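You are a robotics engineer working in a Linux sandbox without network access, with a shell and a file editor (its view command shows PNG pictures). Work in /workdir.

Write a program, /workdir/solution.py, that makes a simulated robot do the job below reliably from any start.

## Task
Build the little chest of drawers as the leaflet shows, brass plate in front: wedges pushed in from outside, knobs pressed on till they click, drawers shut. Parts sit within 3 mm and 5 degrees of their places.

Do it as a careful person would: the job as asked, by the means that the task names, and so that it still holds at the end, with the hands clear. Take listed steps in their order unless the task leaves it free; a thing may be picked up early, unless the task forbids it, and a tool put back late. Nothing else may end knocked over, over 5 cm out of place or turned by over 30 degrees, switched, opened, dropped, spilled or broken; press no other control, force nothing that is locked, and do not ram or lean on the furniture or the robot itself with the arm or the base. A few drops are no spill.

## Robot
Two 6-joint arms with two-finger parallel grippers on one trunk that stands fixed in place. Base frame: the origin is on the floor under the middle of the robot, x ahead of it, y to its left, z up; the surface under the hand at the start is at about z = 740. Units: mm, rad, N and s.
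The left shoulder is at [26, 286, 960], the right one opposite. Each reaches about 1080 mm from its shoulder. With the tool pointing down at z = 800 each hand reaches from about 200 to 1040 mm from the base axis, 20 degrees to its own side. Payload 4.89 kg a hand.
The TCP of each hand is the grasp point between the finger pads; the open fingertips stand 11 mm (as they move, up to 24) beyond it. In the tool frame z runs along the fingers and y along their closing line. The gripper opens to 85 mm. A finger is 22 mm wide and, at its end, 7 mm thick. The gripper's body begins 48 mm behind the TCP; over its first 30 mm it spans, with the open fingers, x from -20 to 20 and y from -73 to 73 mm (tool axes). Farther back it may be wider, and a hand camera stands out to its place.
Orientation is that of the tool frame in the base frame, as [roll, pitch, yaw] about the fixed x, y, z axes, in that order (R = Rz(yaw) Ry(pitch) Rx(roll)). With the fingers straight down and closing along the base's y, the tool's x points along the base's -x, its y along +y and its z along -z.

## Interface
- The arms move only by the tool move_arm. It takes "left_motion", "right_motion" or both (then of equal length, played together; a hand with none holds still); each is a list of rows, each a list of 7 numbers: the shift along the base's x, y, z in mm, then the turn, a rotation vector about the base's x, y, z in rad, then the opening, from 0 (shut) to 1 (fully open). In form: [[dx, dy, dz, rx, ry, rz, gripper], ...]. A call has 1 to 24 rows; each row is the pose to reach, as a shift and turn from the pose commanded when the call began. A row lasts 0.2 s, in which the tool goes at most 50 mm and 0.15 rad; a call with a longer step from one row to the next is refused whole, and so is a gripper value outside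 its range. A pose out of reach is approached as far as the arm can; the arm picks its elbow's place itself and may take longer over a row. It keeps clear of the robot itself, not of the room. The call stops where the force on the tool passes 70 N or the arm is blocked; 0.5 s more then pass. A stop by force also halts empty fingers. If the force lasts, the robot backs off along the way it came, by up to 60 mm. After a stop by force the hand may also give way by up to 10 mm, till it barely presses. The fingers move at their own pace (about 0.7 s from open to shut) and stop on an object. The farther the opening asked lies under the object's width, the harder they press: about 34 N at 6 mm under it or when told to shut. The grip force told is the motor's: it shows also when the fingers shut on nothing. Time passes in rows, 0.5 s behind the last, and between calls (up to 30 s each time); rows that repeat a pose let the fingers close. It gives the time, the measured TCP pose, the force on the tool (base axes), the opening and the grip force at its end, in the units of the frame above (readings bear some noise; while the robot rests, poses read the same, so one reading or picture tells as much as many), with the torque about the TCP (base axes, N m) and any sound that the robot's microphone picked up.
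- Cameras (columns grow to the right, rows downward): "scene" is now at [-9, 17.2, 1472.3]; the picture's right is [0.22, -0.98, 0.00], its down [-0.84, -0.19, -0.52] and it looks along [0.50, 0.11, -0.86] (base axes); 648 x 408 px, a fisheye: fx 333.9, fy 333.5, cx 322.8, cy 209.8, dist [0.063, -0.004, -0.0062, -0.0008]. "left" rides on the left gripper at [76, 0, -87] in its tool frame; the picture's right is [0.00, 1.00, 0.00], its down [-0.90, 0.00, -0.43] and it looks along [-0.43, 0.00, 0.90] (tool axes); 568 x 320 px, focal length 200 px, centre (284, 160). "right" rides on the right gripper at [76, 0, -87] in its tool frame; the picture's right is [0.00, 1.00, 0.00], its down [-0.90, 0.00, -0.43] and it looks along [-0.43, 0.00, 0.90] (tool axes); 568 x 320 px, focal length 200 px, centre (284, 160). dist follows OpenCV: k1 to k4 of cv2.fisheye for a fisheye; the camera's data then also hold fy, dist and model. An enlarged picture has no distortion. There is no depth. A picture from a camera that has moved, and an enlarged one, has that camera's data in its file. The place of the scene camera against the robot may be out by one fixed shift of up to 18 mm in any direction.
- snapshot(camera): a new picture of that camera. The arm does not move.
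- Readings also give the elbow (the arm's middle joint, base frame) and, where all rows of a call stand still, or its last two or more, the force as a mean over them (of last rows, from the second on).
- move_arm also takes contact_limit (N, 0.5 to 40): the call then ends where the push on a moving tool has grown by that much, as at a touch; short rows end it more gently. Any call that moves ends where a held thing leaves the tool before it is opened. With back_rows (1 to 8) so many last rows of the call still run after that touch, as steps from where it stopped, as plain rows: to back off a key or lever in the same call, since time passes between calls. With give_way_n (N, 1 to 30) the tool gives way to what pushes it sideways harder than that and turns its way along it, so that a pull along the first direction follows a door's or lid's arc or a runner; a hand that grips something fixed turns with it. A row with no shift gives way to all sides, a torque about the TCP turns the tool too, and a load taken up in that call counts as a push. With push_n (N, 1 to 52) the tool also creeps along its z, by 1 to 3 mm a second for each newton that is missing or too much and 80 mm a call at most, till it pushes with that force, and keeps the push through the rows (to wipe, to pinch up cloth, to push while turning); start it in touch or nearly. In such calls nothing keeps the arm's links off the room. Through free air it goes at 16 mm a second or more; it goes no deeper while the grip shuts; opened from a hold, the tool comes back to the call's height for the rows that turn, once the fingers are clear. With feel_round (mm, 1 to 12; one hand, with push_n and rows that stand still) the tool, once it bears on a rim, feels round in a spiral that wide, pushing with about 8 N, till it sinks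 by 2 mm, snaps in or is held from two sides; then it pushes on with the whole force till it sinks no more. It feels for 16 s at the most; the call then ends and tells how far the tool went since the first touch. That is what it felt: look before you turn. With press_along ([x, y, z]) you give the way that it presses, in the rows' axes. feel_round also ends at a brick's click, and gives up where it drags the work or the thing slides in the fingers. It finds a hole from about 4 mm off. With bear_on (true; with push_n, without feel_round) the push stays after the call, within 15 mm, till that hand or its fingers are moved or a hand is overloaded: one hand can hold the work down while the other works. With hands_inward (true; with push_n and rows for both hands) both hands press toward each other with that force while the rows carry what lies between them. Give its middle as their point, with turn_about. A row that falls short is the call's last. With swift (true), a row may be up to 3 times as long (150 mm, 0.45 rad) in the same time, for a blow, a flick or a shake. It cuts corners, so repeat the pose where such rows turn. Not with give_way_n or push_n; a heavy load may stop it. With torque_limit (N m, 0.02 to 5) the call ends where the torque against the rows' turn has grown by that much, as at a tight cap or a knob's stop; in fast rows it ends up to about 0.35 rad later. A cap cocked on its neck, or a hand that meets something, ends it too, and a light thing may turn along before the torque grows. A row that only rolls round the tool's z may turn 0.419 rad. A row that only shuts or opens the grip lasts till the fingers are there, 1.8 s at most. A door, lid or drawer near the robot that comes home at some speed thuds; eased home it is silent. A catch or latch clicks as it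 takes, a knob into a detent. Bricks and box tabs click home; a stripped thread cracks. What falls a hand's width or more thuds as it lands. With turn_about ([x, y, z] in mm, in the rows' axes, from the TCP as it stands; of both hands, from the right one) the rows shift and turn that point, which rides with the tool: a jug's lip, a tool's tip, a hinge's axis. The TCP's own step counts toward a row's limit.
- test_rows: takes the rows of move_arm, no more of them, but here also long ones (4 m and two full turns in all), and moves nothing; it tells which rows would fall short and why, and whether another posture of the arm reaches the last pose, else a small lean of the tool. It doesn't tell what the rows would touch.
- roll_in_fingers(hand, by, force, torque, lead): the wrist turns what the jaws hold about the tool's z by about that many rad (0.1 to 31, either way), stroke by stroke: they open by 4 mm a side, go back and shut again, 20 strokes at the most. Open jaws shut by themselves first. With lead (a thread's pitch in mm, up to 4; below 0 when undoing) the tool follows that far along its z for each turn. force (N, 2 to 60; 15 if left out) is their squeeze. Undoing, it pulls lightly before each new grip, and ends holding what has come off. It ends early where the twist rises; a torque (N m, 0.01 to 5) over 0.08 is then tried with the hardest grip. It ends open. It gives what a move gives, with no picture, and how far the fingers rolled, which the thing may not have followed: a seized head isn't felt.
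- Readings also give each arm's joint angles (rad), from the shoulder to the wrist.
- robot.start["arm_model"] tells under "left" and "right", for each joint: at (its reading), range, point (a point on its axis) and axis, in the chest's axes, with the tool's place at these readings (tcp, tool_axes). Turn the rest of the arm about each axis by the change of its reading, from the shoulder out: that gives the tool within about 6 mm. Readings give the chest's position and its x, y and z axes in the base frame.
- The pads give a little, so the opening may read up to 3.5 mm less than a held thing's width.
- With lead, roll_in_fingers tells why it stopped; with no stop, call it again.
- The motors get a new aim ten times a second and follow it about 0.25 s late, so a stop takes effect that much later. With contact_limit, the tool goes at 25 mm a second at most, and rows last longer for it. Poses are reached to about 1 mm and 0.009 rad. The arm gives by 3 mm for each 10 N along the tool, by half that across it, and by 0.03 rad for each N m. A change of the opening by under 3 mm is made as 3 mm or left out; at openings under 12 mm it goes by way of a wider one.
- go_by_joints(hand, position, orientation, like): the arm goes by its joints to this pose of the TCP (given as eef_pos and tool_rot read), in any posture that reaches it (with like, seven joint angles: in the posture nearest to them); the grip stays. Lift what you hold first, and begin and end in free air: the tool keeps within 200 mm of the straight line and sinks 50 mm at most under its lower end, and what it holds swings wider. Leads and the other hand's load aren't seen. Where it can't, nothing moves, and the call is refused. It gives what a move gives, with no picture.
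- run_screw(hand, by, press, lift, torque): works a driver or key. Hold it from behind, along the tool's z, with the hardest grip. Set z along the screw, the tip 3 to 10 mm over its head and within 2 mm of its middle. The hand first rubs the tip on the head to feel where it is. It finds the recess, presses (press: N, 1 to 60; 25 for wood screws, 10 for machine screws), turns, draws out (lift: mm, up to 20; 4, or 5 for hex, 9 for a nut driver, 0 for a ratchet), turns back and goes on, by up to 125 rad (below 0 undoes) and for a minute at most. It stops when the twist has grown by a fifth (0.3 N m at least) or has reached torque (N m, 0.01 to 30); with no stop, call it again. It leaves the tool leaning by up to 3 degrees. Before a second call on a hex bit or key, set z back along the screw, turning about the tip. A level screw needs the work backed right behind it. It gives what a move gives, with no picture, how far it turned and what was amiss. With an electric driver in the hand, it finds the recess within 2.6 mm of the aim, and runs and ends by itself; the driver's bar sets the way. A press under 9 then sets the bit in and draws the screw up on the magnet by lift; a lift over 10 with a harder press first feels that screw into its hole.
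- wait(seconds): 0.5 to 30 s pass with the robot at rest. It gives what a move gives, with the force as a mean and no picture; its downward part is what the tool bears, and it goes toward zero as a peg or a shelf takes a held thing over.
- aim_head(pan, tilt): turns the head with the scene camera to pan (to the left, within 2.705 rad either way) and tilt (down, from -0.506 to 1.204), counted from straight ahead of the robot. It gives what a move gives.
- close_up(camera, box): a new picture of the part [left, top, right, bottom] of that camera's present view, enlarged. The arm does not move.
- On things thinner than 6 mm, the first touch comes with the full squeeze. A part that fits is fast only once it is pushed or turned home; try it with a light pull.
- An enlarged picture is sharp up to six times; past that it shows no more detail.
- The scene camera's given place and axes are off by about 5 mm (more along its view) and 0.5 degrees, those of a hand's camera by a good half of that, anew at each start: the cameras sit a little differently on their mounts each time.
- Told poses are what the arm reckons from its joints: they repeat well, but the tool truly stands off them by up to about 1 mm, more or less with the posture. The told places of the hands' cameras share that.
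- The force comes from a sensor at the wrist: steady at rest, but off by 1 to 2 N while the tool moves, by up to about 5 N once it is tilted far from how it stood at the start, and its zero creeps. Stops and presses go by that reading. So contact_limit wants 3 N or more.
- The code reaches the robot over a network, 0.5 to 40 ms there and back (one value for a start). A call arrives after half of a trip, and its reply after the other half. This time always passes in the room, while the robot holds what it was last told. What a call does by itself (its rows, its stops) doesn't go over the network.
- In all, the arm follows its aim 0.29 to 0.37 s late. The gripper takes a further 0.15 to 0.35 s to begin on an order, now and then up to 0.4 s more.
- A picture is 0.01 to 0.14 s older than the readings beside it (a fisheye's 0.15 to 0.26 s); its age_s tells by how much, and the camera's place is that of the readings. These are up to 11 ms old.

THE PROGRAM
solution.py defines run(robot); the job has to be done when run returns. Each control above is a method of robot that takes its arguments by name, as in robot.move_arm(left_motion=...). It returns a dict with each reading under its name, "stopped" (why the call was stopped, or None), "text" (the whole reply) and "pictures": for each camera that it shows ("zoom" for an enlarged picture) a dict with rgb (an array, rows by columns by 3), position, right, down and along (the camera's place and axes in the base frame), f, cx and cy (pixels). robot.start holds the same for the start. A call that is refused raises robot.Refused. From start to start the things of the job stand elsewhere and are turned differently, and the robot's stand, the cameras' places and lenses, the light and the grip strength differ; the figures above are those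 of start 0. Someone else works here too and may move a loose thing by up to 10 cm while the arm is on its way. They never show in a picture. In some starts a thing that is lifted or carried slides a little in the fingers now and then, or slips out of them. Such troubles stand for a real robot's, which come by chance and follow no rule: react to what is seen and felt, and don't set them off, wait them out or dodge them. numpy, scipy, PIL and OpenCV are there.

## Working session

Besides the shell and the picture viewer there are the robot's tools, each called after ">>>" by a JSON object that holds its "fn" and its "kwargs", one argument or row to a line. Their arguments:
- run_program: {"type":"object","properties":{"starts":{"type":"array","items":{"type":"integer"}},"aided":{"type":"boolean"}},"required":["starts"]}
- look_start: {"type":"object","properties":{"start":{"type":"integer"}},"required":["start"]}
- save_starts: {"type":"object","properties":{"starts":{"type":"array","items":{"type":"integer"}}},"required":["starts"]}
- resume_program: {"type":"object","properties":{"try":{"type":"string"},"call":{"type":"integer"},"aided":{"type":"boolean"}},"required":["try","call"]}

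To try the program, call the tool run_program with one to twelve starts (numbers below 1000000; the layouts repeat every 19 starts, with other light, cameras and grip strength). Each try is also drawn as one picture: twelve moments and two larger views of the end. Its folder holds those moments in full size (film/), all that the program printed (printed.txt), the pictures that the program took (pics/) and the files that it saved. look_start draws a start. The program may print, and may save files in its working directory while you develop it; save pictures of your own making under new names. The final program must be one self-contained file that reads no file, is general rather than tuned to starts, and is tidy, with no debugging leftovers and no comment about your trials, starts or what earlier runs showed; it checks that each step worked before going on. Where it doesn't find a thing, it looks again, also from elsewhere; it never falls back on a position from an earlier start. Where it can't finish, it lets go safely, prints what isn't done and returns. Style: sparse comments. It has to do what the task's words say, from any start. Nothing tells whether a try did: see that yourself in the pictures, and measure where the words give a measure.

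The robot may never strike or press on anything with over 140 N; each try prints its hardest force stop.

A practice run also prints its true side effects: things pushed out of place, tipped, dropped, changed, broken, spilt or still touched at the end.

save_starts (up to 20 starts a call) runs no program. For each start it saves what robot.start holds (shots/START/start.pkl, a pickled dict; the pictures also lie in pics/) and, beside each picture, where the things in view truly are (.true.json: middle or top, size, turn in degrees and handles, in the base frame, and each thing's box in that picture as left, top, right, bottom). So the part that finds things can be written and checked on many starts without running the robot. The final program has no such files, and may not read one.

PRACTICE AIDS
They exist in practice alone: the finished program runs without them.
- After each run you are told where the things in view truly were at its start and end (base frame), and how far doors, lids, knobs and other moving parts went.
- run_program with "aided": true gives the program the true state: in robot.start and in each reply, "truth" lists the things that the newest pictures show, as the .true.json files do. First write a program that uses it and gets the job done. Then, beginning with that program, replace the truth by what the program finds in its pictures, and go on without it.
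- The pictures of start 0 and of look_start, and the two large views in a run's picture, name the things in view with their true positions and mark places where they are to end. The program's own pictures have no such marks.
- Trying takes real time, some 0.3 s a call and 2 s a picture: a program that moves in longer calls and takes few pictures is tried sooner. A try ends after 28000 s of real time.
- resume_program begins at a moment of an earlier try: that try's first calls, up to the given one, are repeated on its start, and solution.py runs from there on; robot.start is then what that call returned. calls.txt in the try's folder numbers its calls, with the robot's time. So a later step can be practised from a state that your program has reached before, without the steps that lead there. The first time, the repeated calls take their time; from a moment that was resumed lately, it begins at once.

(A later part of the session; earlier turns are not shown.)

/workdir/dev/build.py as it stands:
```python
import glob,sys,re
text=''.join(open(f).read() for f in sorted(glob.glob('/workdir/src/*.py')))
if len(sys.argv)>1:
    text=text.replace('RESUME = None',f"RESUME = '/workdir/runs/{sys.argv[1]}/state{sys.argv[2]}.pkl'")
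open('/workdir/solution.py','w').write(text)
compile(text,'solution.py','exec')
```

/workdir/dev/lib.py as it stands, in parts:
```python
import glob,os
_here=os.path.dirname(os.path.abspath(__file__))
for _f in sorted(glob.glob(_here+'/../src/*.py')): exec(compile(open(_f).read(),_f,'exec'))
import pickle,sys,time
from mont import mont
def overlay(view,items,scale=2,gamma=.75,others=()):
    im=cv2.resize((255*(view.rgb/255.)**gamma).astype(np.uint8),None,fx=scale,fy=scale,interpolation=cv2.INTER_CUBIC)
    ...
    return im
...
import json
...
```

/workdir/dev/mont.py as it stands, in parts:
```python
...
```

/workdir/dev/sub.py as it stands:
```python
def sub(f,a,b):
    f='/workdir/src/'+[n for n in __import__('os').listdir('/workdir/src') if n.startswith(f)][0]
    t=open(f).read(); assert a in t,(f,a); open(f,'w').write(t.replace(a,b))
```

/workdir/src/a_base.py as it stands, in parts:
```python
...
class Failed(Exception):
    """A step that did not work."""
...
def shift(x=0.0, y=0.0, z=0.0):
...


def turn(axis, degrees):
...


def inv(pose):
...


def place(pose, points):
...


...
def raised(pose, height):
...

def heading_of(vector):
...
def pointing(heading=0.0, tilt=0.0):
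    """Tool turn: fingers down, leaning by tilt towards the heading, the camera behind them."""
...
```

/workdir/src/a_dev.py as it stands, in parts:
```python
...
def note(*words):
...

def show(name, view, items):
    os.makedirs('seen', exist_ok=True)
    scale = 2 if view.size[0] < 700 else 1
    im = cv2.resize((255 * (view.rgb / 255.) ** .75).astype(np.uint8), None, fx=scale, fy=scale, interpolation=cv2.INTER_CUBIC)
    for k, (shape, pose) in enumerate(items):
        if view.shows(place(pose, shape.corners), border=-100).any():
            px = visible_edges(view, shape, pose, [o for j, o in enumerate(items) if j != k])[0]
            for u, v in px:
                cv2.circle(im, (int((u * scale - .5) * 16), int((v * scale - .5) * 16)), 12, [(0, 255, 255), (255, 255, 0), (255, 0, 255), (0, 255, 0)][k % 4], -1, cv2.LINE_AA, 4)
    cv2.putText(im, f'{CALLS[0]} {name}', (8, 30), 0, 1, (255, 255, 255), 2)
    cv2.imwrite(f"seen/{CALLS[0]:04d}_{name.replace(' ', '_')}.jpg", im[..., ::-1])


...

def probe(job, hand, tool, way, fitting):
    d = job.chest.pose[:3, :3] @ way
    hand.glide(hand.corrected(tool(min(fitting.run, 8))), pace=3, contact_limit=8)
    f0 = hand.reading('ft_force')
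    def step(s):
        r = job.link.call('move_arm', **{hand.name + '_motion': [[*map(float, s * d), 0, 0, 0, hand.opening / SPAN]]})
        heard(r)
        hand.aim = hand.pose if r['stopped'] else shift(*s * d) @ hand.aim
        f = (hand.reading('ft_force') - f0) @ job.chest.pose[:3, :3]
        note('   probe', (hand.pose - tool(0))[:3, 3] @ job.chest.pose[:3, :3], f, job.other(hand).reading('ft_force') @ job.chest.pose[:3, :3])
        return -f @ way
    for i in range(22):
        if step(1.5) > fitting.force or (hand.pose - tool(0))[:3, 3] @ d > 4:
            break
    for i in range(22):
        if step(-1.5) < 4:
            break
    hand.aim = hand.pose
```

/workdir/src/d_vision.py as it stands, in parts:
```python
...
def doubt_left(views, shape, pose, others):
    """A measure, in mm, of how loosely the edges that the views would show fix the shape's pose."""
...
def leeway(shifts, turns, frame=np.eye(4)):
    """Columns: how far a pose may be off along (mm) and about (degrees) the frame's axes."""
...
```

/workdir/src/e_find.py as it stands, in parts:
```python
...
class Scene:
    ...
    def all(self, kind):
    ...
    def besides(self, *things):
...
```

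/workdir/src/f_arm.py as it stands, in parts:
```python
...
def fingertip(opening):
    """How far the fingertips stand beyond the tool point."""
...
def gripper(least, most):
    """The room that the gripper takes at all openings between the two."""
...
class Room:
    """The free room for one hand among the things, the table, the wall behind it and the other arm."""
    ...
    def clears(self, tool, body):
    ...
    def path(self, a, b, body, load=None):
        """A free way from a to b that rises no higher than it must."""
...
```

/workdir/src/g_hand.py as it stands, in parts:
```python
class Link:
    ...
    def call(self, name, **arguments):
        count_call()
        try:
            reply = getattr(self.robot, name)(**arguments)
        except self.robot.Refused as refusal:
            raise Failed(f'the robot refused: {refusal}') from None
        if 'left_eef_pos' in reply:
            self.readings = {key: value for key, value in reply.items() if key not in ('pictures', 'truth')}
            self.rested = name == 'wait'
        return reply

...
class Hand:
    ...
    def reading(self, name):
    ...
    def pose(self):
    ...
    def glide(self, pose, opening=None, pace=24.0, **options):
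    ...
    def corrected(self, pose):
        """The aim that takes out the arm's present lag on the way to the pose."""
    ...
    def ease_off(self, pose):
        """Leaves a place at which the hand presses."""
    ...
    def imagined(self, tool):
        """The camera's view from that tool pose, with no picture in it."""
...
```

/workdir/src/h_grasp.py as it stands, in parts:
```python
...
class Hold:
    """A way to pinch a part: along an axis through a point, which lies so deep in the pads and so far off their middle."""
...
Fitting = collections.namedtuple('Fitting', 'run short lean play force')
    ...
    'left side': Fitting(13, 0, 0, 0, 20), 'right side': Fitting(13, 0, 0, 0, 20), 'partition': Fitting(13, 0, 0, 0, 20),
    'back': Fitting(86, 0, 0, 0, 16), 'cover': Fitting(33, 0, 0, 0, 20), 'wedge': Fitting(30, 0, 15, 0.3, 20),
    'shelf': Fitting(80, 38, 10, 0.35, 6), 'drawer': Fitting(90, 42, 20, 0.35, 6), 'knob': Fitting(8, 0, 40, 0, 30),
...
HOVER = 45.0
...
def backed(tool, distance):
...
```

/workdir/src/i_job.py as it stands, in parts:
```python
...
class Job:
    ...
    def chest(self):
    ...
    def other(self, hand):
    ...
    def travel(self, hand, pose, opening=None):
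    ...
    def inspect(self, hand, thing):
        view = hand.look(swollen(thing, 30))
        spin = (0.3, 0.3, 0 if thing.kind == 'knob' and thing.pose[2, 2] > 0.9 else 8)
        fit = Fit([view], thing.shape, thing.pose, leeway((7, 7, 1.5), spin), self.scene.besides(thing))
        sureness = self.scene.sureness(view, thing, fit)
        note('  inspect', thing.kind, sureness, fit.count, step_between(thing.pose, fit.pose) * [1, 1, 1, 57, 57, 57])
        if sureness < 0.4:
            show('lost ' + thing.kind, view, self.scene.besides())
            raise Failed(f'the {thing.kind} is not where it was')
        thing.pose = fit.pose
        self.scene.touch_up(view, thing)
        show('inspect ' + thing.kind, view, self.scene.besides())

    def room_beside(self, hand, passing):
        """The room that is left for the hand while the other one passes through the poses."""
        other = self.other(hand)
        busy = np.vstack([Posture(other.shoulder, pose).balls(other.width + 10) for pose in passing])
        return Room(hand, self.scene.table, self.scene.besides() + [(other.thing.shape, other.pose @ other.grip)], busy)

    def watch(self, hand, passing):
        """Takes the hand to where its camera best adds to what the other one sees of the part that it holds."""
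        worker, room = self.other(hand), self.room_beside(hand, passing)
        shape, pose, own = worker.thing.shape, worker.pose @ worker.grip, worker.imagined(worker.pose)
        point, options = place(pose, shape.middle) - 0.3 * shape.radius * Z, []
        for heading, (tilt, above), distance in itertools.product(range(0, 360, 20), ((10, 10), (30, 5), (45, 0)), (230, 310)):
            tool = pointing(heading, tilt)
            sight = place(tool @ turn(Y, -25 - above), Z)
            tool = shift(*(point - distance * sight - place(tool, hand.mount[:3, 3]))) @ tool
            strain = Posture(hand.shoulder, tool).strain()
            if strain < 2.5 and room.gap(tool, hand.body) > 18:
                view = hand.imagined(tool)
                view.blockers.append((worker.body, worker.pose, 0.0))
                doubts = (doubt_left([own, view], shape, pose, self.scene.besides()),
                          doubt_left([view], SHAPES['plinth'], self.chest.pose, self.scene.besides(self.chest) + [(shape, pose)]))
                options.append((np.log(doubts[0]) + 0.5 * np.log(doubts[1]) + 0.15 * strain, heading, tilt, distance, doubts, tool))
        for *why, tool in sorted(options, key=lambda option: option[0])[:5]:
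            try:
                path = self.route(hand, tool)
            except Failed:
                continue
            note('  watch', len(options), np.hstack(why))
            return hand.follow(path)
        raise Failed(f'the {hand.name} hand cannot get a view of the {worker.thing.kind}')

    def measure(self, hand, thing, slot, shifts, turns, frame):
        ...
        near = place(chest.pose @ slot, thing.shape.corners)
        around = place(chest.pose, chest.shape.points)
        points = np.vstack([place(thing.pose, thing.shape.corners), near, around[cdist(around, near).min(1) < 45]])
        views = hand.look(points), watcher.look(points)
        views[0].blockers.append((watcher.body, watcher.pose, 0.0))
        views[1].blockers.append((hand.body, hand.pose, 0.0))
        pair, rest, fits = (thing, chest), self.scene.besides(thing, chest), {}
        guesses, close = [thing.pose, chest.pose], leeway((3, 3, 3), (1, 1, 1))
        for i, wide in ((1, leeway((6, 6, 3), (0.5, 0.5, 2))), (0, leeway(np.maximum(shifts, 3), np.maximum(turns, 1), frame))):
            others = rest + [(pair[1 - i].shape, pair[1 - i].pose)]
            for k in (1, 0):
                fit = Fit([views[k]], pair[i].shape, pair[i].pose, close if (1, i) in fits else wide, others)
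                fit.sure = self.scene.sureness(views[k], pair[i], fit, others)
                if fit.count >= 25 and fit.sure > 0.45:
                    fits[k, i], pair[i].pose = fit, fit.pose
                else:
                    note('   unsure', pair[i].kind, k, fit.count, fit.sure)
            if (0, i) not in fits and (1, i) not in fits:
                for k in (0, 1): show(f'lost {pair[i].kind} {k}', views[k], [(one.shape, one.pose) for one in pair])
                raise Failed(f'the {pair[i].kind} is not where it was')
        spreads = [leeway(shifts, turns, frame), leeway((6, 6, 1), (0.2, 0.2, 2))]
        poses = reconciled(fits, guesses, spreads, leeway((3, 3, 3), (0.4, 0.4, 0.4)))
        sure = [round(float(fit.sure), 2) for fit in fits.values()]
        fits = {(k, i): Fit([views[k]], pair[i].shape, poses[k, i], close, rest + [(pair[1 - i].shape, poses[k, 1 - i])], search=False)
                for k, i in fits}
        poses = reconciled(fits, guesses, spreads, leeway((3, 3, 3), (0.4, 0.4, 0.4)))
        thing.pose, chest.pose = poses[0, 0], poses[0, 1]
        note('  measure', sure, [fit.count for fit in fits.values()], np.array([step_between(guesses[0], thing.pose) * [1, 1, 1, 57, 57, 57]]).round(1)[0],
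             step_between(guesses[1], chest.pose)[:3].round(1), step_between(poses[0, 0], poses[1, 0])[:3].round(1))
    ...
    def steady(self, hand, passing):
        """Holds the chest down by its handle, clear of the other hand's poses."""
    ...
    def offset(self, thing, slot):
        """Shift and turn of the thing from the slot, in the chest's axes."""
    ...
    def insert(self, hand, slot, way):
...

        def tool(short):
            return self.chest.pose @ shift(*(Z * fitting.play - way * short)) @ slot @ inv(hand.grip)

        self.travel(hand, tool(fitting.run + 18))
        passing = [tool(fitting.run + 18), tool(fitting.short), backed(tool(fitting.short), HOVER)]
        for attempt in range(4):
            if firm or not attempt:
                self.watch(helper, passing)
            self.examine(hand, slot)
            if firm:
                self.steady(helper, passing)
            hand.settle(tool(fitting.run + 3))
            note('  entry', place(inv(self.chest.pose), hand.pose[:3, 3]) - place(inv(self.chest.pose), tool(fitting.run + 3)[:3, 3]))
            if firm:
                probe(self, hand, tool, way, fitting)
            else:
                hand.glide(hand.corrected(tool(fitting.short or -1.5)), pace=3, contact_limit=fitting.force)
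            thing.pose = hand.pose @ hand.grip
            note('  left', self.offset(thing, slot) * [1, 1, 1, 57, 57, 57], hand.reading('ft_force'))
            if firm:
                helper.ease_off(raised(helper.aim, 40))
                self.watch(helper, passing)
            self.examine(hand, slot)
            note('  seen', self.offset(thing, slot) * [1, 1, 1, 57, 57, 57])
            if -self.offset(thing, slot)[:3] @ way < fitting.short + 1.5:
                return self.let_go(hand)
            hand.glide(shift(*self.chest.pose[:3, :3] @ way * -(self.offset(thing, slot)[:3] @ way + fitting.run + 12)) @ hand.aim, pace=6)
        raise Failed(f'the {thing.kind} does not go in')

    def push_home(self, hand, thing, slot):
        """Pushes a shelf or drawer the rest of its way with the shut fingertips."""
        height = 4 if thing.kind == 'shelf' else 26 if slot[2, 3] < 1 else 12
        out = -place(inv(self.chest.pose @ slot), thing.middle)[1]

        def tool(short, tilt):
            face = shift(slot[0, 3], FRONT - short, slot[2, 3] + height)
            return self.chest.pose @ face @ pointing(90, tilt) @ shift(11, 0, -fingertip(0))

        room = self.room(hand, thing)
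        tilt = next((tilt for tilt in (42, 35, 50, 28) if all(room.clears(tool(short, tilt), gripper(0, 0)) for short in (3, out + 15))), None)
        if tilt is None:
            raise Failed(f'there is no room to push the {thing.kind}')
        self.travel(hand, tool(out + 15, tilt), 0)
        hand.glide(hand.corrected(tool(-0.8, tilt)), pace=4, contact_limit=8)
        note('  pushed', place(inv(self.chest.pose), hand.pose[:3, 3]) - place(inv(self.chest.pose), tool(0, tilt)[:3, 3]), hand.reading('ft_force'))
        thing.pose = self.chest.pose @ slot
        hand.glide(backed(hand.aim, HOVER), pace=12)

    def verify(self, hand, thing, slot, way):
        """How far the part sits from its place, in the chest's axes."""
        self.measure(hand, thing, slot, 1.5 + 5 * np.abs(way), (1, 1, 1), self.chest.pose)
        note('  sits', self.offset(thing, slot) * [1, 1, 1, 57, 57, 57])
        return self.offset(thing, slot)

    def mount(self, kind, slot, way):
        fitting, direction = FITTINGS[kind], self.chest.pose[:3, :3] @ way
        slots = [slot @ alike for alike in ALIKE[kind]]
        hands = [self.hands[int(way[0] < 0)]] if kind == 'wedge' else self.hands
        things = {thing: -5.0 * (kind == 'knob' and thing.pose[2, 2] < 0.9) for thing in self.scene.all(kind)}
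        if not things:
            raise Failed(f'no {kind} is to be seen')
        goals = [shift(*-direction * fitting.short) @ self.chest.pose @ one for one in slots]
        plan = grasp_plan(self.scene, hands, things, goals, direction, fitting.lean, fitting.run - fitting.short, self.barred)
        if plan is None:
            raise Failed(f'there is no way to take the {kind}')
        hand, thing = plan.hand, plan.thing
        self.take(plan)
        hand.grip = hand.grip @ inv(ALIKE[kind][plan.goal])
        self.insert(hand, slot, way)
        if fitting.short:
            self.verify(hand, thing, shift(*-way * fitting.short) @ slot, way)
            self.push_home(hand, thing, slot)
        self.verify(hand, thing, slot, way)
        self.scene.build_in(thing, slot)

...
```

View /workdir/runs/013_start13/film.png

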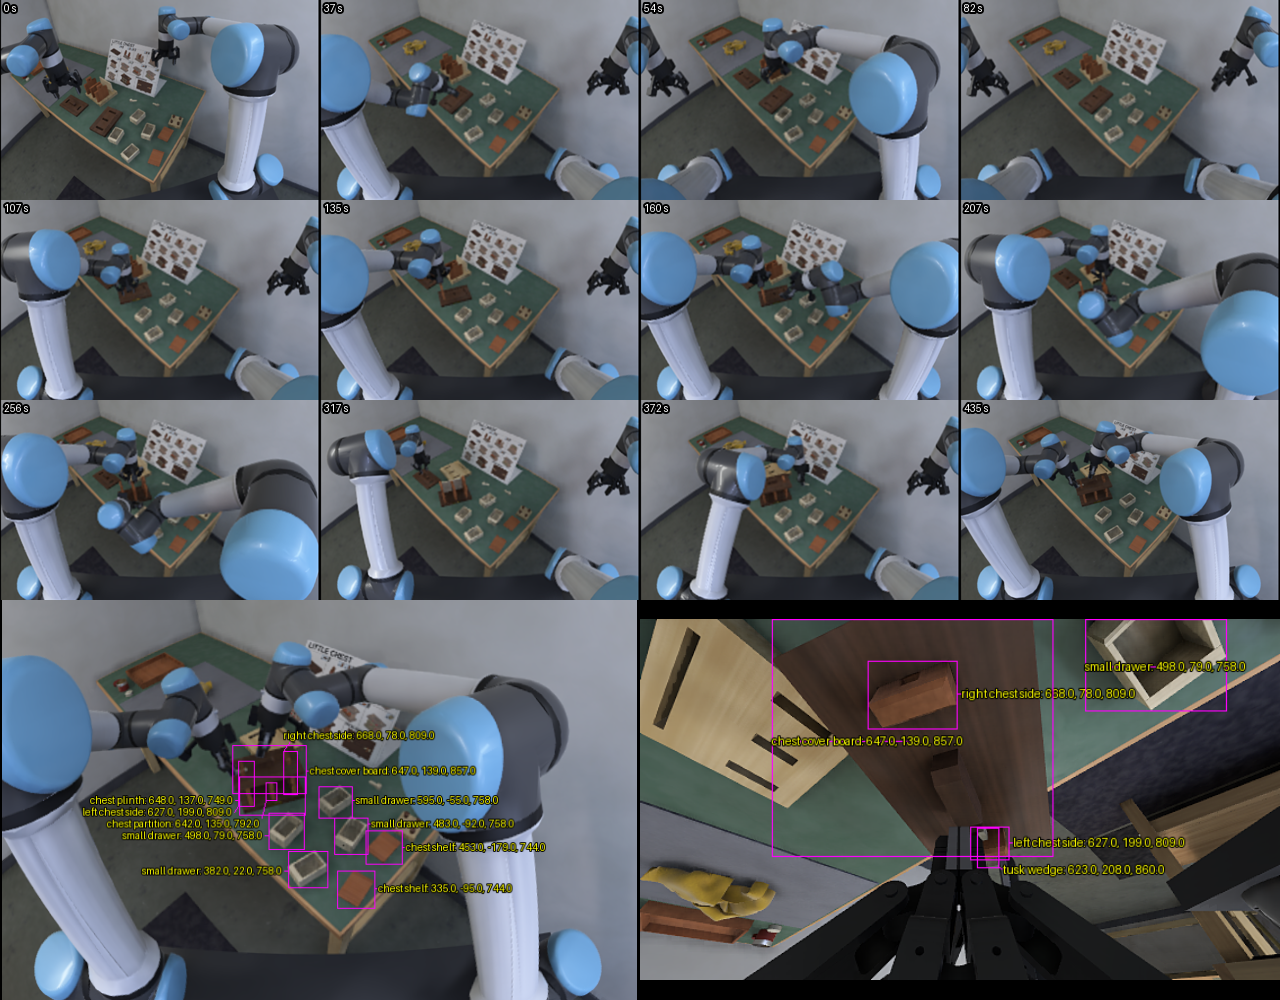

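View /workdir/runs/013_start13/seen/0234_wedge_1.jpg

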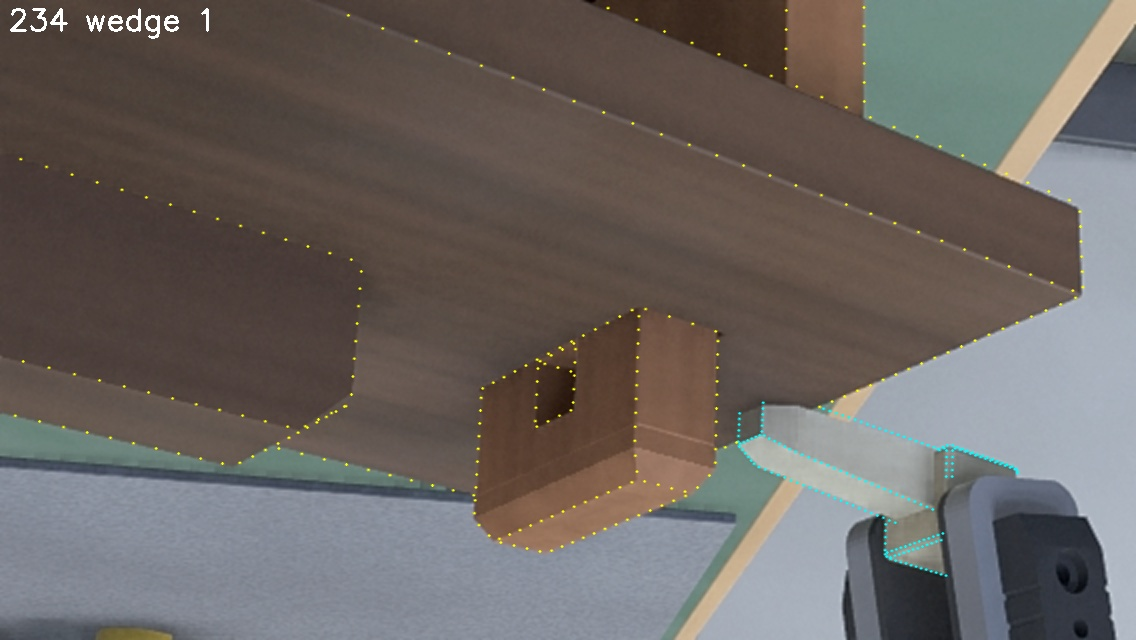

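```bash
cd /workdir && grep -n "wedge" runs/013_start13/solution.py | cut -c1-220; sed -n 215,290p runs/013_start13/calls.txt | cut -c1-200
```

```text
1:"""Builds the little chest of drawers: plinth, sides, partition, back, cover, wedges, shelves, drawers, knobs."""
173:        if step(-1.5) < (-12 if hand.thing.kind == 'wedge' else 2) or (hand.pose - tool(0))[:3, 3] @ d < -4:
346:    'wedge': [hull(box((-22, -8), both(6.4), (0.6, 13.4)), box((-21.4, -8.6), both(7), (0.6, 13.4)), box((-21.4, -8.6), both(6.4), (0, 14))),
357:SPACING = {'wedge': 0.8, 'knob': 0.7, 'drawer': 1.5, 'leaflet': 6.0}
365:    ('wedge', shift(-66.5, 0, HEIGHT + 12), X), ('wedge', shift(66.5, 0, HEIGHT + 12) @ turn(Z, 180), -X),
374:          'shelf': 'red', 'back': 'pale', 'wedge': 'pale', 'drawer': 'pale', 'rack': 'blond', 'knob block': 'blond',
381:    'wedge': [LEVEL, turn(X, 90), turn(X, -90), turn(X, 180), turn(Y, -90)],
837:        for kind in ('plinth', 'cover', 'rack', 'knob block', 'drawer', 'shelf', *IN_RACK, 'wedge', 'knob'):
1175:    'wedge': [Hold((-15, 0, 7), Y, 14, (4.5, 3, 1.5), (0, -3, 3, -5, 5))],
1193:    'back': Fitting(86, 0, 0, 0, 16), 'cover': Fitting(33, 0, 0, 0, 20), 'wedge': Fitting(25.5, 0, 15, 0.4, 30),
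1285:                hindrance += {'cover': 0, 'drawer': 2, 'wedge': 0.5}.get(thing.kind, 6) * np.exp(-ahead / 15)
1286:                if thing.kind in ('drawer', 'wedge', 'shelf', 'cover'):
1594:        fitting, firm = FITTINGS[thing.kind], thing.kind in ('wedge', 'knob')
1653:        hands = [self.hands[int(way[0] < 0)]] if kind == 'wedge' else self.hands
215 355.8 s wait
216 355.8 s close_up
217 355.9 s close_up
218 361.4 s move_arm
219 364.5 s move_arm
220 365.6 s wait
221 365.6 s close_up
222 367.0 s move_arm
223 368.1 s move_arm
224 369.1 s move_arm
225 370.2 s move_arm
226 372.1 s move_arm
227 373.6 s move_arm
228 375.3 s move_arm
229 378.5 s move_arm
230 383.7 s move_arm
231 384.6 s move_arm
232 385.7 s wait
233 385.7 s close_up
234 385.8 s close_up
235 389.8 s move_arm
236 391.9 s move_arm
237 395.0 s move_arm
238 397.0 s move_arm
239 398.1 s move_arm
240 399.2 s move_arm
241 400.3 s move_arm
242 402.8 s move_arm
243 403.7 s move_arm
244 404.6 s move_arm
245 405.5 s move_arm
246 406.4 s move_arm
247 407.3 s move_arm
248 408.2 s move_arm
249 409.1 s move_arm
250 410.0 s move_arm
251 410.9 s move_arm
252 411.8 s move_arm
253 412.7 s move_arm
254 413.6 s move_arm
255 414.4 s move_arm
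256 415.3 s move_arm
257 416.2 s move_arm
258 417.1 s move_arm
259 418.0 s move_arm
260 418.9 s move_arm
261 419.8 s move_arm
262 420.7 s move_arm
263 421.6 s move_arm
264 422.5 s move_arm
265 423.4 s move_arm
266 424.3 s move_arm
267 425.2 s move_arm
268 426.1 s move_arm
269 426.9 s move_arm
270 427.8 s move_arm
271 428.7 s move_arm
272 429.6 s move_arm
273 430.5 s move_arm
274 431.4 s move_arm
275 432.3 s move_arm
276 433.2 s move_arm
277 434.9 s move_arm
```

```bash
cd /workdir && ls runs/013_start13/pics | tail; ls runs/004_start0 runs/004_start0/pics | head -60; cat dev/t13.py dev/t14.py
```

```text
253_zoom.json
253_zoom.png
254_zoom.json
254_zoom.png
258_zoom.json
258_zoom.png
271_zoom.json
271_zoom.png
272_zoom.json
272_zoom.png
runs/004_start0:
calls.txt
film
film.png
geo0.pkl
pics
printed.txt
solution.py

runs/004_start0/pics:
000_left.json
000_left.png
000_right.json
000_right.png
000_scene.json
000_scene.png
007_zoom.json
007_zoom.png
013_zoom.json
013_zoom.png
020_zoom.json
020_zoom.png
026_zoom.json
026_zoom.png
032_zoom.json
032_zoom.png
038_zoom.json
038_zoom.png
044_zoom.json
044_zoom.png
050_zoom.json
050_zoom.png
056_zoom.json
056_zoom.png
062_zoom.json
062_zoom.png
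068_zoom.json
068_zoom.png
074_zoom.json
074_zoom.png
080_zoom.json
080_zoom.png
086_zoom.json
086_zoom.png
093_zoom.json
093_zoom.png
099_zoom.json
099_zoom.png
105_zoom.json
105_zoom.png
111_zoom.json
111_zoom.png
116_zoom.json
116_zoom.png
122_zoom.json
122_zoom.png
128_zoom.json
128_zoom.png
from lib import *
import glob
ims=[]
for run,stn in (('011_start13',168),('013_start13',217)):
    st=pickle.load(open(f'runs/{run}/state{stn}.pkl','rb'))
    chest=[p for k,p in st['things'] if k=='plinth'][0]
    G=Group([(SHAPES[k],p) for k,p in st['built']])
    v=View(load_pic(sorted(glob.glob(f'runs/{run}/pics/*zoom.png'))[-1][:-4]),st['hands'][1]['lens'])
    c=Fit([v],G,chest,leeway((4,4,3),(.3,.3,1)))
    g=c.pose@shift(-110,0,94.4)
    f=Fit([v],SHAPES['wedge'],g,leeway((4,1,3),(.5,.01,.5),chest))
    print(v.f,c.match,f.match,step_between(g,f.pose))
    for pose,o,y in ((f.pose,(0,0,0),-4),):
        s=24; xs=np.arange(-24,26,1/s); zs=np.arange(16,-3,-1/s)
        P=place(pose,np.stack(np.broadcast_arrays(xs[None],y,zs[:,None]),-1))
        uv=(v.project(P)-.5).astype(np.float32)
        im=cv2.remap(v.rgb,uv[...,0],uv[...,1],cv2.INTER_CUBIC)
        for x in range(-24,26,2):
            for z in range(-2,16,1): cv2.circle(im,(int((x+24)*s),int((16-z)*s)),1+(x==0 or z==0),(255,0,0),-1)
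        ims.append(im)
mont(ims,1,'pics/m.png',gamma=.8)
from lib import *
im=np.array(Image.open('runs/003_start3/pics/007_zoom.png').convert('RGB'))
g=im.astype(float).mean(2)
m=((g<62)&(im[...,0]>im[...,1])).astype(np.uint8)
m=cv2.morphologyEx(m,cv2.MORPH_OPEN,np.ones((3,3)))
c=max(cv2.findContours(m,cv2.RETR_EXTERNAL,cv2.CHAIN_APPROX_NONE)[0],key=cv2.contourArea)
q=cv2.approxPolyDP(c,30,True)[:,0].astype(np.float32); print(q)
q=q[np.argsort(np.arctan2(*(q-q.mean(0)).T[::-1]))]; print(q)
s=7
for k in range(4):
    qq=np.roll(q,-k,0)
    if np.linalg.norm(qq[1]-qq[0])>np.linalg.norm(qq[2]-qq[1]) and qq[0,1]<qq[3,1]: break
H=cv2.getPerspectiveTransform(qq,np.float32([[10,10],[202,10],[202,122],[10,122]])*s)
o=cv2.warpPerspective(im,H,(212*s,145*s),flags=cv2.INTER_CUBIC)
o=(255*(o/o.max())**.7).astype(np.uint8)
for x in range(-100,101,2): cv2.line(o,((106+x)*s,(66+12)*s),((106+x)*s,(66+14+2*(x%10==0))*s),(0,255,255),1)
for y in range(50,72,2): cv2.line(o,((106+20)*s,(66+y)*s),((106+22+2*(y%10==0))*s,(66+y)*s),(0,255,255),1)
mont([o],1,'pics/m.png')
```

```bash
cd /workdir && python3 - <<'EOF'
import sys
sys.path.insert(0,'dev')
from sub import sub
sub('h_', "'wedge': Fitting(30, 0, 15, 0.3, 20)", "'wedge': Fitting(30, 9, 15, 0.3, 8)")
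t=open('src/i_job.py').read()
a=t.index("    def push_home(self"); b=t.index("    def verify(self")
t=t[:a]+'''    def push_home(self, hand, thing, slot, way):
        """Pushes a wedge, shelf or drawer the rest of its way with the shut fingertips."""
        firm, helper = thing.kind == 'wedge', self.other(hand)
        face = place(slot, {'wedge': (-21.9, 0, 6.5), 'shelf': (0, -40, 4), 'drawer': (0, -40, 26 if slot[2, 3] < 1 else 12)}[thing.kind])
        out = -self.offset(thing, slot)[:3] @ way

        def tool(short, tilt, spin):
            return self.chest.pose @ shift(*face - short * way) @ pointing(heading_of(way), tilt) @ shift(11, 0, -fingertip(0)) @ turn(Z, spin)

        room = self.room(hand, thing)
        stance = next((one for one in itertools.product((10, 3, 14) if firm else (42, 35, 50, 28), (0, 180))
                       if all(room.clears(tool(short, *one), gripper(0, 0)) for short in (3, out + 12))), None)
        if stance is None:
            raise Failed(f'there is no room to push the {thing.kind}')
        self.travel(hand, tool(out + 12, *stance), 0)
        if firm:
            self.steady(helper, [tool(out + 12, *stance), tool(0, *stance)])
            probe(self, hand, lambda short: tool(short, *stance), way, 8, 25)
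            helper.ease_off(raised(helper.aim, 40))
        else:
            hand.glide(hand.corrected(tool(-0.8, *stance)), pace=4, contact_limit=8)
        note('  pushed', stance, place(inv(self.chest.pose), hand.pose[:3, 3]) - place(inv(self.chest.pose), tool(0, *stance)[:3, 3]), hand.reading('ft_force'))
        thing.pose = self.chest.pose @ slot
        hand.glide(backed(shift(*self.chest.pose[:3, :3] @ way * -6) @ hand.aim, HOVER), pace=12)
        if firm:
            self.watch(helper, [hand.pose], thing)

'''+t[b:]
t=t.replace("self.push_home(hand, thing, slot)","self.push_home(hand, thing, slot, way)")
t=t.replace("thing.kind in ('wedge', 'knob')\n\n        def tool(short):","thing.kind == 'knob'\n\n        def tool(short):")
t=t.replace("probe(self, hand, tool, way, fitting)","probe(self, hand, tool, way, fitting.run, fitting.force)")
t=t.replace("""        return Room(hand, self.scene.table, self.scene.besides() + [(other.thing.shape, other.pose @ other.grip)], busy)""",
"""        return Room(hand, self.scene.table, self.scene.besides() + [(other.thing.shape, other.pose @ other.grip)] if other.thing else self.scene.besides(), busy)""")
t=t.replace("def watch(self, hand, passing):","def watch(self, hand, passing, thing):")
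t=t.replace("shape, pose, own = worker.thing.shape, worker.pose @ worker.grip, worker.imagined(worker.pose)","shape, pose, own = thing.shape, worker.pose @ worker.grip if worker.thing else thing.pose, worker.imagined(worker.pose)")
t=t.replace("doubt_left([own, view], shape, pose, self.scene.besides()),","doubt_left([own, view], shape, pose, self.scene.besides(thing)),")
t=t.replace("self.scene.besides(self.chest) + [(shape, pose)]","self.scene.besides(self.chest, thing) + [(shape, pose)]")
t=t.replace("view of the {worker.thing.kind}","view of the {thing.kind}")
t=t.replace("self.watch(helper, passing)","self.watch(helper, passing, thing)")
open('src/i_job.py','w').write(t)
sub('a_dev',"def probe(job, hand, tool, way, fitting):","def probe(job, hand, tool, way, run, force):")
sub('a_dev',"min(fitting.run, 8)","run")
sub('a_dev',"fitting.force","force")
sub('a_dev',"@ d > 4:","@ d > 7:")
EOF
python3 dev/build.py 013_start13 217
```

```text
(no output)
```

>>> {"fn": "resume_program", "kwargs": {
  "try": "runs/013_start13",
  "call": 217
}}

```text
start 13: the program ran to its end; ended at 496 s after 98 calls; force stops 0; side effects: chest wedge1 is still touched; picture: runs/015_start13/film.png
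truly, at the start (base frame, mm): chest plinth middle [618.0, 128.0, 749.0], turned 140.0 degrees; left chest side middle [891.0, 210.0, 813.0], turned -143.0 degrees; right chest side middle [796.0, 137.0, 813.0], turned -143.0 degrees; chest partition middle [843.0, 173.0, 796.0], turned -143.0 degrees; chest backboard middle [893.0, 108.0, 789.0], turned -143.0 degrees; chest shelf middle [335.0, -95.0, 744.0], turned 56.0 degrees; chest shelf middle [453.0, -179.0, 744.0], turned -134.0 degrees; chest cover board middle [805.0, 349.0, 757.0], turned -134.0 degrees; tusk wedge middle [741.0, -50.0, 747.0], turned -103.0 degrees; tusk wedge middle [672.0, -180.0, 747.0], turned 44.0 degrees; small drawer middle [498.0, 79.0, 758.0], turned -128.0 degrees; small drawer middle [382.0, 22.0, 758.0], turned -146.0 degrees; small drawer middle [595.0, -55.0, 758.0], turned -141.0 degrees; small drawer middle [483.0, -92.0, 758.0], turned -124.0 degrees; drawer knob middle [509.0, -228.0, 763.0], turned -127.0 degrees; drawer knob middle [539.0, -251.0, 763.0], turned -127.0 degrees
truly, at the end (base frame, mm): chest plinth middle [643.0, 151.0, 749.0], turned -71.0 degrees; left chest side middle [622.0, 213.0, 809.0], turned -71.0 degrees; right chest side middle [663.0, 92.0, 809.0], turned -72.0 degrees; chest partition middle [637.0, 149.0, 792.0], turned -71.0 degrees; chest shelf middle [335.0, -95.0, 744.0], turned 56.0 degrees; chest shelf middle [453.0, -179.0, 744.0], turned -134.0 degrees; chest cover board middle [642.0, 154.0, 857.0], turned 108.0 degrees; tusk wedge middle [622.0, 213.0, 859.0], turned -71.0 degrees; tusk wedge middle [670.0, 70.0, 859.0], turned 109.0 degrees; small drawer middle [498.0, 79.0, 758.0], turned -128.0 degrees; small drawer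 middle [382.0, 22.0, 758.0], turned -146.0 degrees; small drawer middle [595.0, -55.0, 758.0], turned -141.0 degrees; small drawer middle [483.0, -92.0, 758.0], turned -124.0 degrees; board holder middle [859.0, 154.0, 751.0], turned -143.0 degrees; chest leaflet middle [948.0, -93.0, 873.0], turned -132.0 degrees; knob block middle [513.0, -254.0, 749.0], turned -127.0 degrees
-0.95] [-0.22 -0.35 -0.2 ] [ 0.3  -5.97 31.48]
   probe [-1.14  0.96 -1.25] [ 0.31 -0.32 -0.3 ] [ 0.4  -6.   31.48]
   probe [ 0.32  0.89 -0.75] [-2.02  0.57  2.01] [ 0.87 -5.84 31.28]
   probe [ 0.86  0.92 -0.66] [-5.05  0.65  2.11] [ 1.51 -5.53 31.08]
   probe [ 1.81  0.91 -0.56] [-6.89  0.22  2.22] [ 3.09 -6.17 31.88]
   probe [ 2.25  0.97 -0.56] [-9.48 -0.9   2.82] [ 4.1  -5.67 31.77]
   probe [ 3.07  1.22 -0.56] [-12.07   0.18   3.03] [ 4.86 -5.61 32.07]
   probe [ 3.39  1.22 -0.46] [-15.9    0.43   3.14] [ 5.84 -5.52 31.97]
   probe [ 3.77  1.41 -0.06] [-18.83   1.1    3.55] [ 6.66 -5.91 32.27]
   probe [4.34 1.53 0.14] [-22.1   -0.75   4.26] [ 7.11 -5.21 31.97]
   probe [ 4.88  1.56 -0.06] [-25.19  -0.86   5.66] [ 8.5  -5.16 31.66]
   probe [ 4.88  1.56 -0.16] [-20.1    0.48   4.75] [ 8.47 -5.25 31.86]
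   probe [ 4.78  1.59 -0.16] [-17.6    0.37   3.05] [ 8.31 -4.78 32.07]
   probe [ 4.5   1.37 -0.16] [-14.06   1.49   2.74] [ 8.02 -5.   31.57]
   probe [ 3.99  1.12 -0.06] [-9.7   0.96  2.13] [ 6.22 -4.7  31.67]
   probe [ 3.58  1.47 -0.36] [-8.27  1.11  2.12] [ 5.27 -4.7  31.37]
   probe [ 2.53  1.19 -0.66] [-4.8   0.46  1.81] [ 3.86 -3.9  31.48]
   probe [ 1.99  0.85 -1.16] [-1.89  1.28 -0.19] [ 3.35 -3.83 31.58]
  pushed (10, 0) [ 2.28  1.39 -1.66] [-0.9  1.5 -0.8]
  watch 39 [ -0.18  60.    45.   230.     1.12   0.55]
   unsure wedge 0 22 0.95
  measure [0.76, 0.8, 0.75] [231, 161, 104] [ 1.4 -2.8  0.1  0.6  0.3 -0.5] [ 2.1 -1.4 -0.2] [-0.3  0.8 -0.1]
  sits [ 1.21 -1.32  0.39  0.02  0.7  -0.41]
== call 279 clock 442.4 real 138: wedge
take wedge right 0.58 [ 674.33 -183.48  739.85]
  inspect wedge 0.81 198 [-3.22  3.48  0.31 -0.    0.01 -1.75]
  at grasp [-0.1  -0.78  0.22] [-1.4 -0.8 -0.4]
  width 13.9 [-0.9 -0.8 -0.6]
  watch 29 [ -0.52 340.    45.   310.     0.73   0.66]
  measure [0.62, 0.81, 0.76, 0.82] [282, 169, 190, 116] [-0.   1.3  0.4 -0.6 -0.3 -0. ] [-0.9  0.6 -0. ] [-1.2  0.8 -0.4]
  entry [-0.45  0.07 -0.03]
  left [10.15 -0.28  0.48 -0.44 -0.02 -0.25] [-0.7 -2.4  1.9]
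  measure [0.62, 0.76, 0.73, 0.7] [263, 195, 83, 59] [-0.1  0.3 -0.1  0.3  0.2  0.1] [-0.4  1.4  0.2] [ 0.1  0.4 -1. ]
  seen [11.07 -0.44  0.18 -0.51  0.3  -0.31]
  measure [0.61, 0.81, 0.75, 0.71] [276, 170, 143, 123] [-0.5 -0.5 -0.1 -0.4 -0.6 -1.3] [ 0.4 -1.  -0.3] [-0.7  0.6 -0.1]
  entry [-0.89 -0.1   0.02]
  left [10.38  0.36  0.59  0.05 -0.02 -0.41] [ 0.1 -3.8  2.5]
   unsure plinth 1 267 0.26
   unsure plinth 0 191 0.31
Not done: the plinth is not where it was
```

```bash
cd /workdir && cat runs/015_start13/printed.txt; ls runs/015_start13/seen; python3 dev/mont.py pics/m.png 2 800 runs/015_start13/seen/*lost* runs/015_start13/seen/0279*
```

```text
== call 217 clock 355.8 real 2: wedge
take wedge left 0.66 [741.83 -51.39 739.65]
  inspect wedge 0.77 152 [-0.98  0.75 -0.47  0.03 -0.05 -0.17]
  at grasp [-0.46  0.56 -0.7 ] [-1.   0.2  0.5]
  width 13.9 [-1.1  0.5  0.7]
  watch 21 [ -0.52  60.    45.   310.     0.73   0.66]
  measure [0.7, 0.72, 0.65, 0.75] [271, 170, 150, 90] [-0.1  0.8  0.8  1.1  0.4  0. ] [0.5 0.5 0.3] [ 0.6  0.5 -1. ]
  entry [ 0.1  -0.39 -0.01]
  left [-8.71 -0.01  1.01 -0.01 -0.39  0.07] [-1.2  0.9  0.2]
  measure [0.65, 0.71, 0.86, 0.74] [253, 188, 71, 56] [ 0.5 -0.2 -0.4 -0.3 -0.1  0.3] [ 0.  -0.   0.1] [ 0.5  0.9 -1.1]
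  seen [-8.57  0.18  0.54 -0.06 -0.78  0.54]
  measure [0.65, 0.7, 0.74, 0.84] [239, 261, 132, 106] [-0.1  0.4 -1.2  0.8 -0.2  0.3] [ 0.2  0.1 -0.3] [ 0.3  0.3 -0.7]
  sits [ 0.19  0.08 -0.29  0.38  0.06  0.81]
  steady [-0.2   0.47 -1.1 ] [-6.7 -3.4 31.9] 20.0
   probe [-6.42  0.64 -0.94] [ 0.06 -0.44  0.5 ] [ 0.84 -6.89 31.68]
   probe [-4.81  0.41 -1.34] [0.48 0.16 0.2 ] [ 0.61 -6.6  31.38]
   probe [-3.98  0.66 -0.74] [-0.32  0.32 -0.2 ] [ 0.49 -6.35 31.28]
   probe [-2.31  0.94 -0.95] [-0.22 -0.35 -0.2 ] [ 0.3  -5.97 31.48]
   probe [-1.14  0.96 -1.25] [ 0.31 -0.32 -0.3 ] [ 0.4  -6.   31.48]
   probe [ 0.32  0.89 -0.75] [-2.02  0.57  2.01] [ 0.87 -5.84 31.28]
   probe [ 0.86  0.92 -0.66] [-5.05  0.65  2.11] [ 1.51 -5.53 31.08]
   probe [ 1.81  0.91 -0.56] [-6.89  0.22  2.22] [ 3.09 -6.17 31.88]
   probe [ 2.25  0.97 -0.56] [-9.48 -0.9   2.82] [ 4.1  -5.67 31.77]
   probe [ 3.07  1.22 -0.56] [-12.07   0.18   3.03] [ 4.86 -5.61 32.07]
   probe [ 3.39  1.22 -0.46] [-15.9    0.43   3.14] [ 5.84 -5.52 31.97]
   probe [ 3.77  1.41 -0.06] [-18.83   1.1    3.55] [ 6.66 -5.91 32.27]
   probe [4.34 1.53 0.14] [-22.1   -0.75   4.26] [ 7.11 -5.21 31.97]
   probe [ 4.88  1.56 -0.06] [-25.19  -0.86   5.66] [ 8.5  -5.16 31.66]
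   probe [ 4.88  1.56 -0.16] [-20.1    0.48   4.75] [ 8.47 -5.25 31.86]
   probe [ 4.78  1.59 -0.16] [-17.6    0.37   3.05] [ 8.31 -4.78 32.07]
   probe [ 4.5   1.37 -0.16] [-14.06   1.49   2.74] [ 8.02 -5.   31.57]
   probe [ 3.99  1.12 -0.06] [-9.7   0.96  2.13] [ 6.22 -4.7  31.67]
   probe [ 3.58  1.47 -0.36] [-8.27  1.11  2.12] [ 5.27 -4.7  31.37]
   probe [ 2.53  1.19 -0.66] [-4.8   0.46  1.81] [ 3.86 -3.9  31.48]
   probe [ 1.99  0.85 -1.16] [-1.89  1.28 -0.19] [ 3.35 -3.83 31.58]
  pushed (10, 0) [ 2.28  1.39 -1.66] [-0.9  1.5 -0.8]
  watch 39 [ -0.18  60.    45.   230.     1.12   0.55]
   unsure wedge 0 22 0.95
  measure [0.76, 0.8, 0.75] [231, 161, 104] [ 1.4 -2.8  0.1  0.6  0.3 -0.5] [ 2.1 -1.4 -0.2] [-0.3  0.8 -0.1]
  sits [ 1.21 -1.32  0.39  0.02  0.7  -0.41]
== call 279 clock 442.4 real 138: wedge
take wedge right 0.58 [ 674.33 -183.48  739.85]
  inspect wedge 0.81 198 [-3.22  3.48  0.31 -0.    0.01 -1.75]
  at grasp [-0.1  -0.78  0.22] [-1.4 -0.8 -0.4]
  width 13.9 [-0.9 -0.8 -0.6]
  watch 29 [ -0.52 340.    45.   310.     0.73   0.66]
  measure [0.62, 0.81, 0.76, 0.82] [282, 169, 190, 116] [-0.   1.3  0.4 -0.6 -0.3 -0. ] [-0.9  0.6 -0. ] [-1.2  0.8 -0.4]
  entry [-0.45  0.07 -0.03]
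  left [10.15 -0.28  0.48 -0.44 -0.02 -0.25] [-0.7 -2.4  1.9]
  measure [0.62, 0.76, 0.73, 0.7] [263, 195, 83, 59] [-0.1  0.3 -0.1  0.3  0.2  0.1] [-0.4  1.4  0.2] [ 0.1  0.4 -1. ]
  seen [11.07 -0.44  0.18 -0.51  0.3  -0.31]
  measure [0.61, 0.81, 0.75, 0.71] [276, 170, 143, 123] [-0.5 -0.5 -0.1 -0.4 -0.6 -1.3] [ 0.4 -1.  -0.3] [-0.7  0.6 -0.1]
  entry [-0.89 -0.1   0.02]
  left [10.38  0.36  0.59  0.05 -0.02 -0.41] [ 0.1 -3.8  2.5]
   unsure plinth 1 267 0.26
   unsure plinth 0 191 0.31
Not done: the plinth is not where it was
0221_inspect_wedge.jpg
0234_wedge_0.jpg
0234_wedge_1.jpg
0242_wedge_0.jpg
0242_wedge_1.jpg
0247_wedge_0.jpg
0247_wedge_1.jpg
0279_wedge_0.jpg
0279_wedge_1.jpg
0283_inspect_wedge.jpg
0295_wedge_0.jpg
0295_wedge_1.jpg
0303_wedge_0.jpg
0303_wedge_1.jpg
0307_wedge_0.jpg
0307_wedge_1.jpg
0315_lost_plinth_0.jpg
0315_lost_plinth_1.jpg
```

View /workdir/pics/m.png

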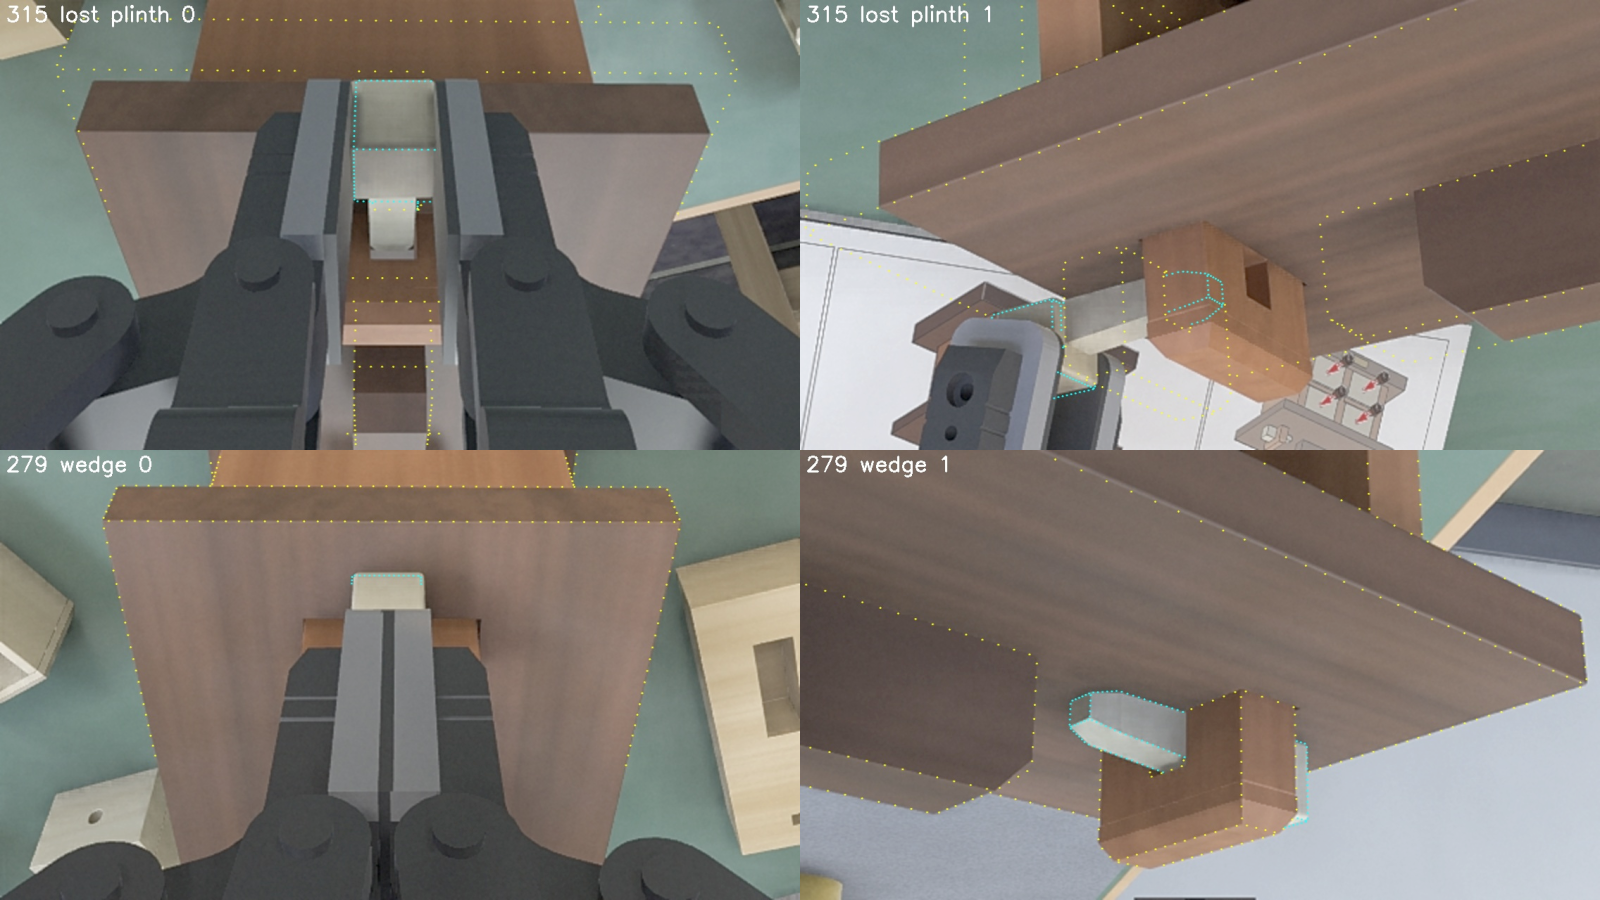

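```bash
cd /workdir && python3 - <<'EOF'
import sys
sys.path.insert(0,'dev')
from sub import sub
sub('h_', "'wedge': Fitting(30, 9, 15, 0.3, 8)", "'wedge': Fitting(30, 13, 15, 1.2, 8)")
sub('h_', "'wedge': [Hold((-15, 0, 7), Y, 14, (4.5, 3, 1.5), (0, -3, 3, -5, 5))]", "'wedge': [Hold((-15, 0, 7), Y, 14, (2, 3.5, 0.5), (0, -3, 3, -5, 5))]")
sub('a_dev', "def show(name", '''def truly(reply):
    things = reply.get('truth') or []
    things = things['things'] if isinstance(things, dict) else things
    base = [t for t in things if t['name'] == 'chest plinth']
    if base:
        back = inv(shift(*base[0]['centre']) @ turn(Z, base[0]['yaw']) @ shift(z=9))
        note('      TRUE', base[0]['centre'], base[0]['yaw'], *[f"{t['name'].replace('chest ', '')[:6]}{place(back, t['centre']).round(1).tolist()}" for t in things
                              if t is not base[0] and np.linalg.norm(place(back, t['centre'])[:2]) < 110])


def show(name''')
sub('g_', "        if 'left_eef_pos' in reply:", "        if name == 'close_up': truly(reply)\n        if 'left_eef_pos' in reply:")
sub('i_', "            if -self.offset(thing, slot)[:3] @ way < fitting.short + 1.5:", "            if -self.offset(thing, slot)[:3] @ way < (fitting.short + 6 if fitting.short else 1.5):")
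sub('i_', "leeway((6, 6, 3), (0.5, 0.5, 2))), (0,", "leeway((14, 14, 3), (0.5, 0.5, 4))), (0,")
sub('i_', "leeway((6, 6, 1), (0.2, 0.2, 2))]", "leeway((14, 14, 1), (0.2, 0.2, 4))]")
EOF
python3 dev/build.py 013_start13 217
```

```text
(no output)
```

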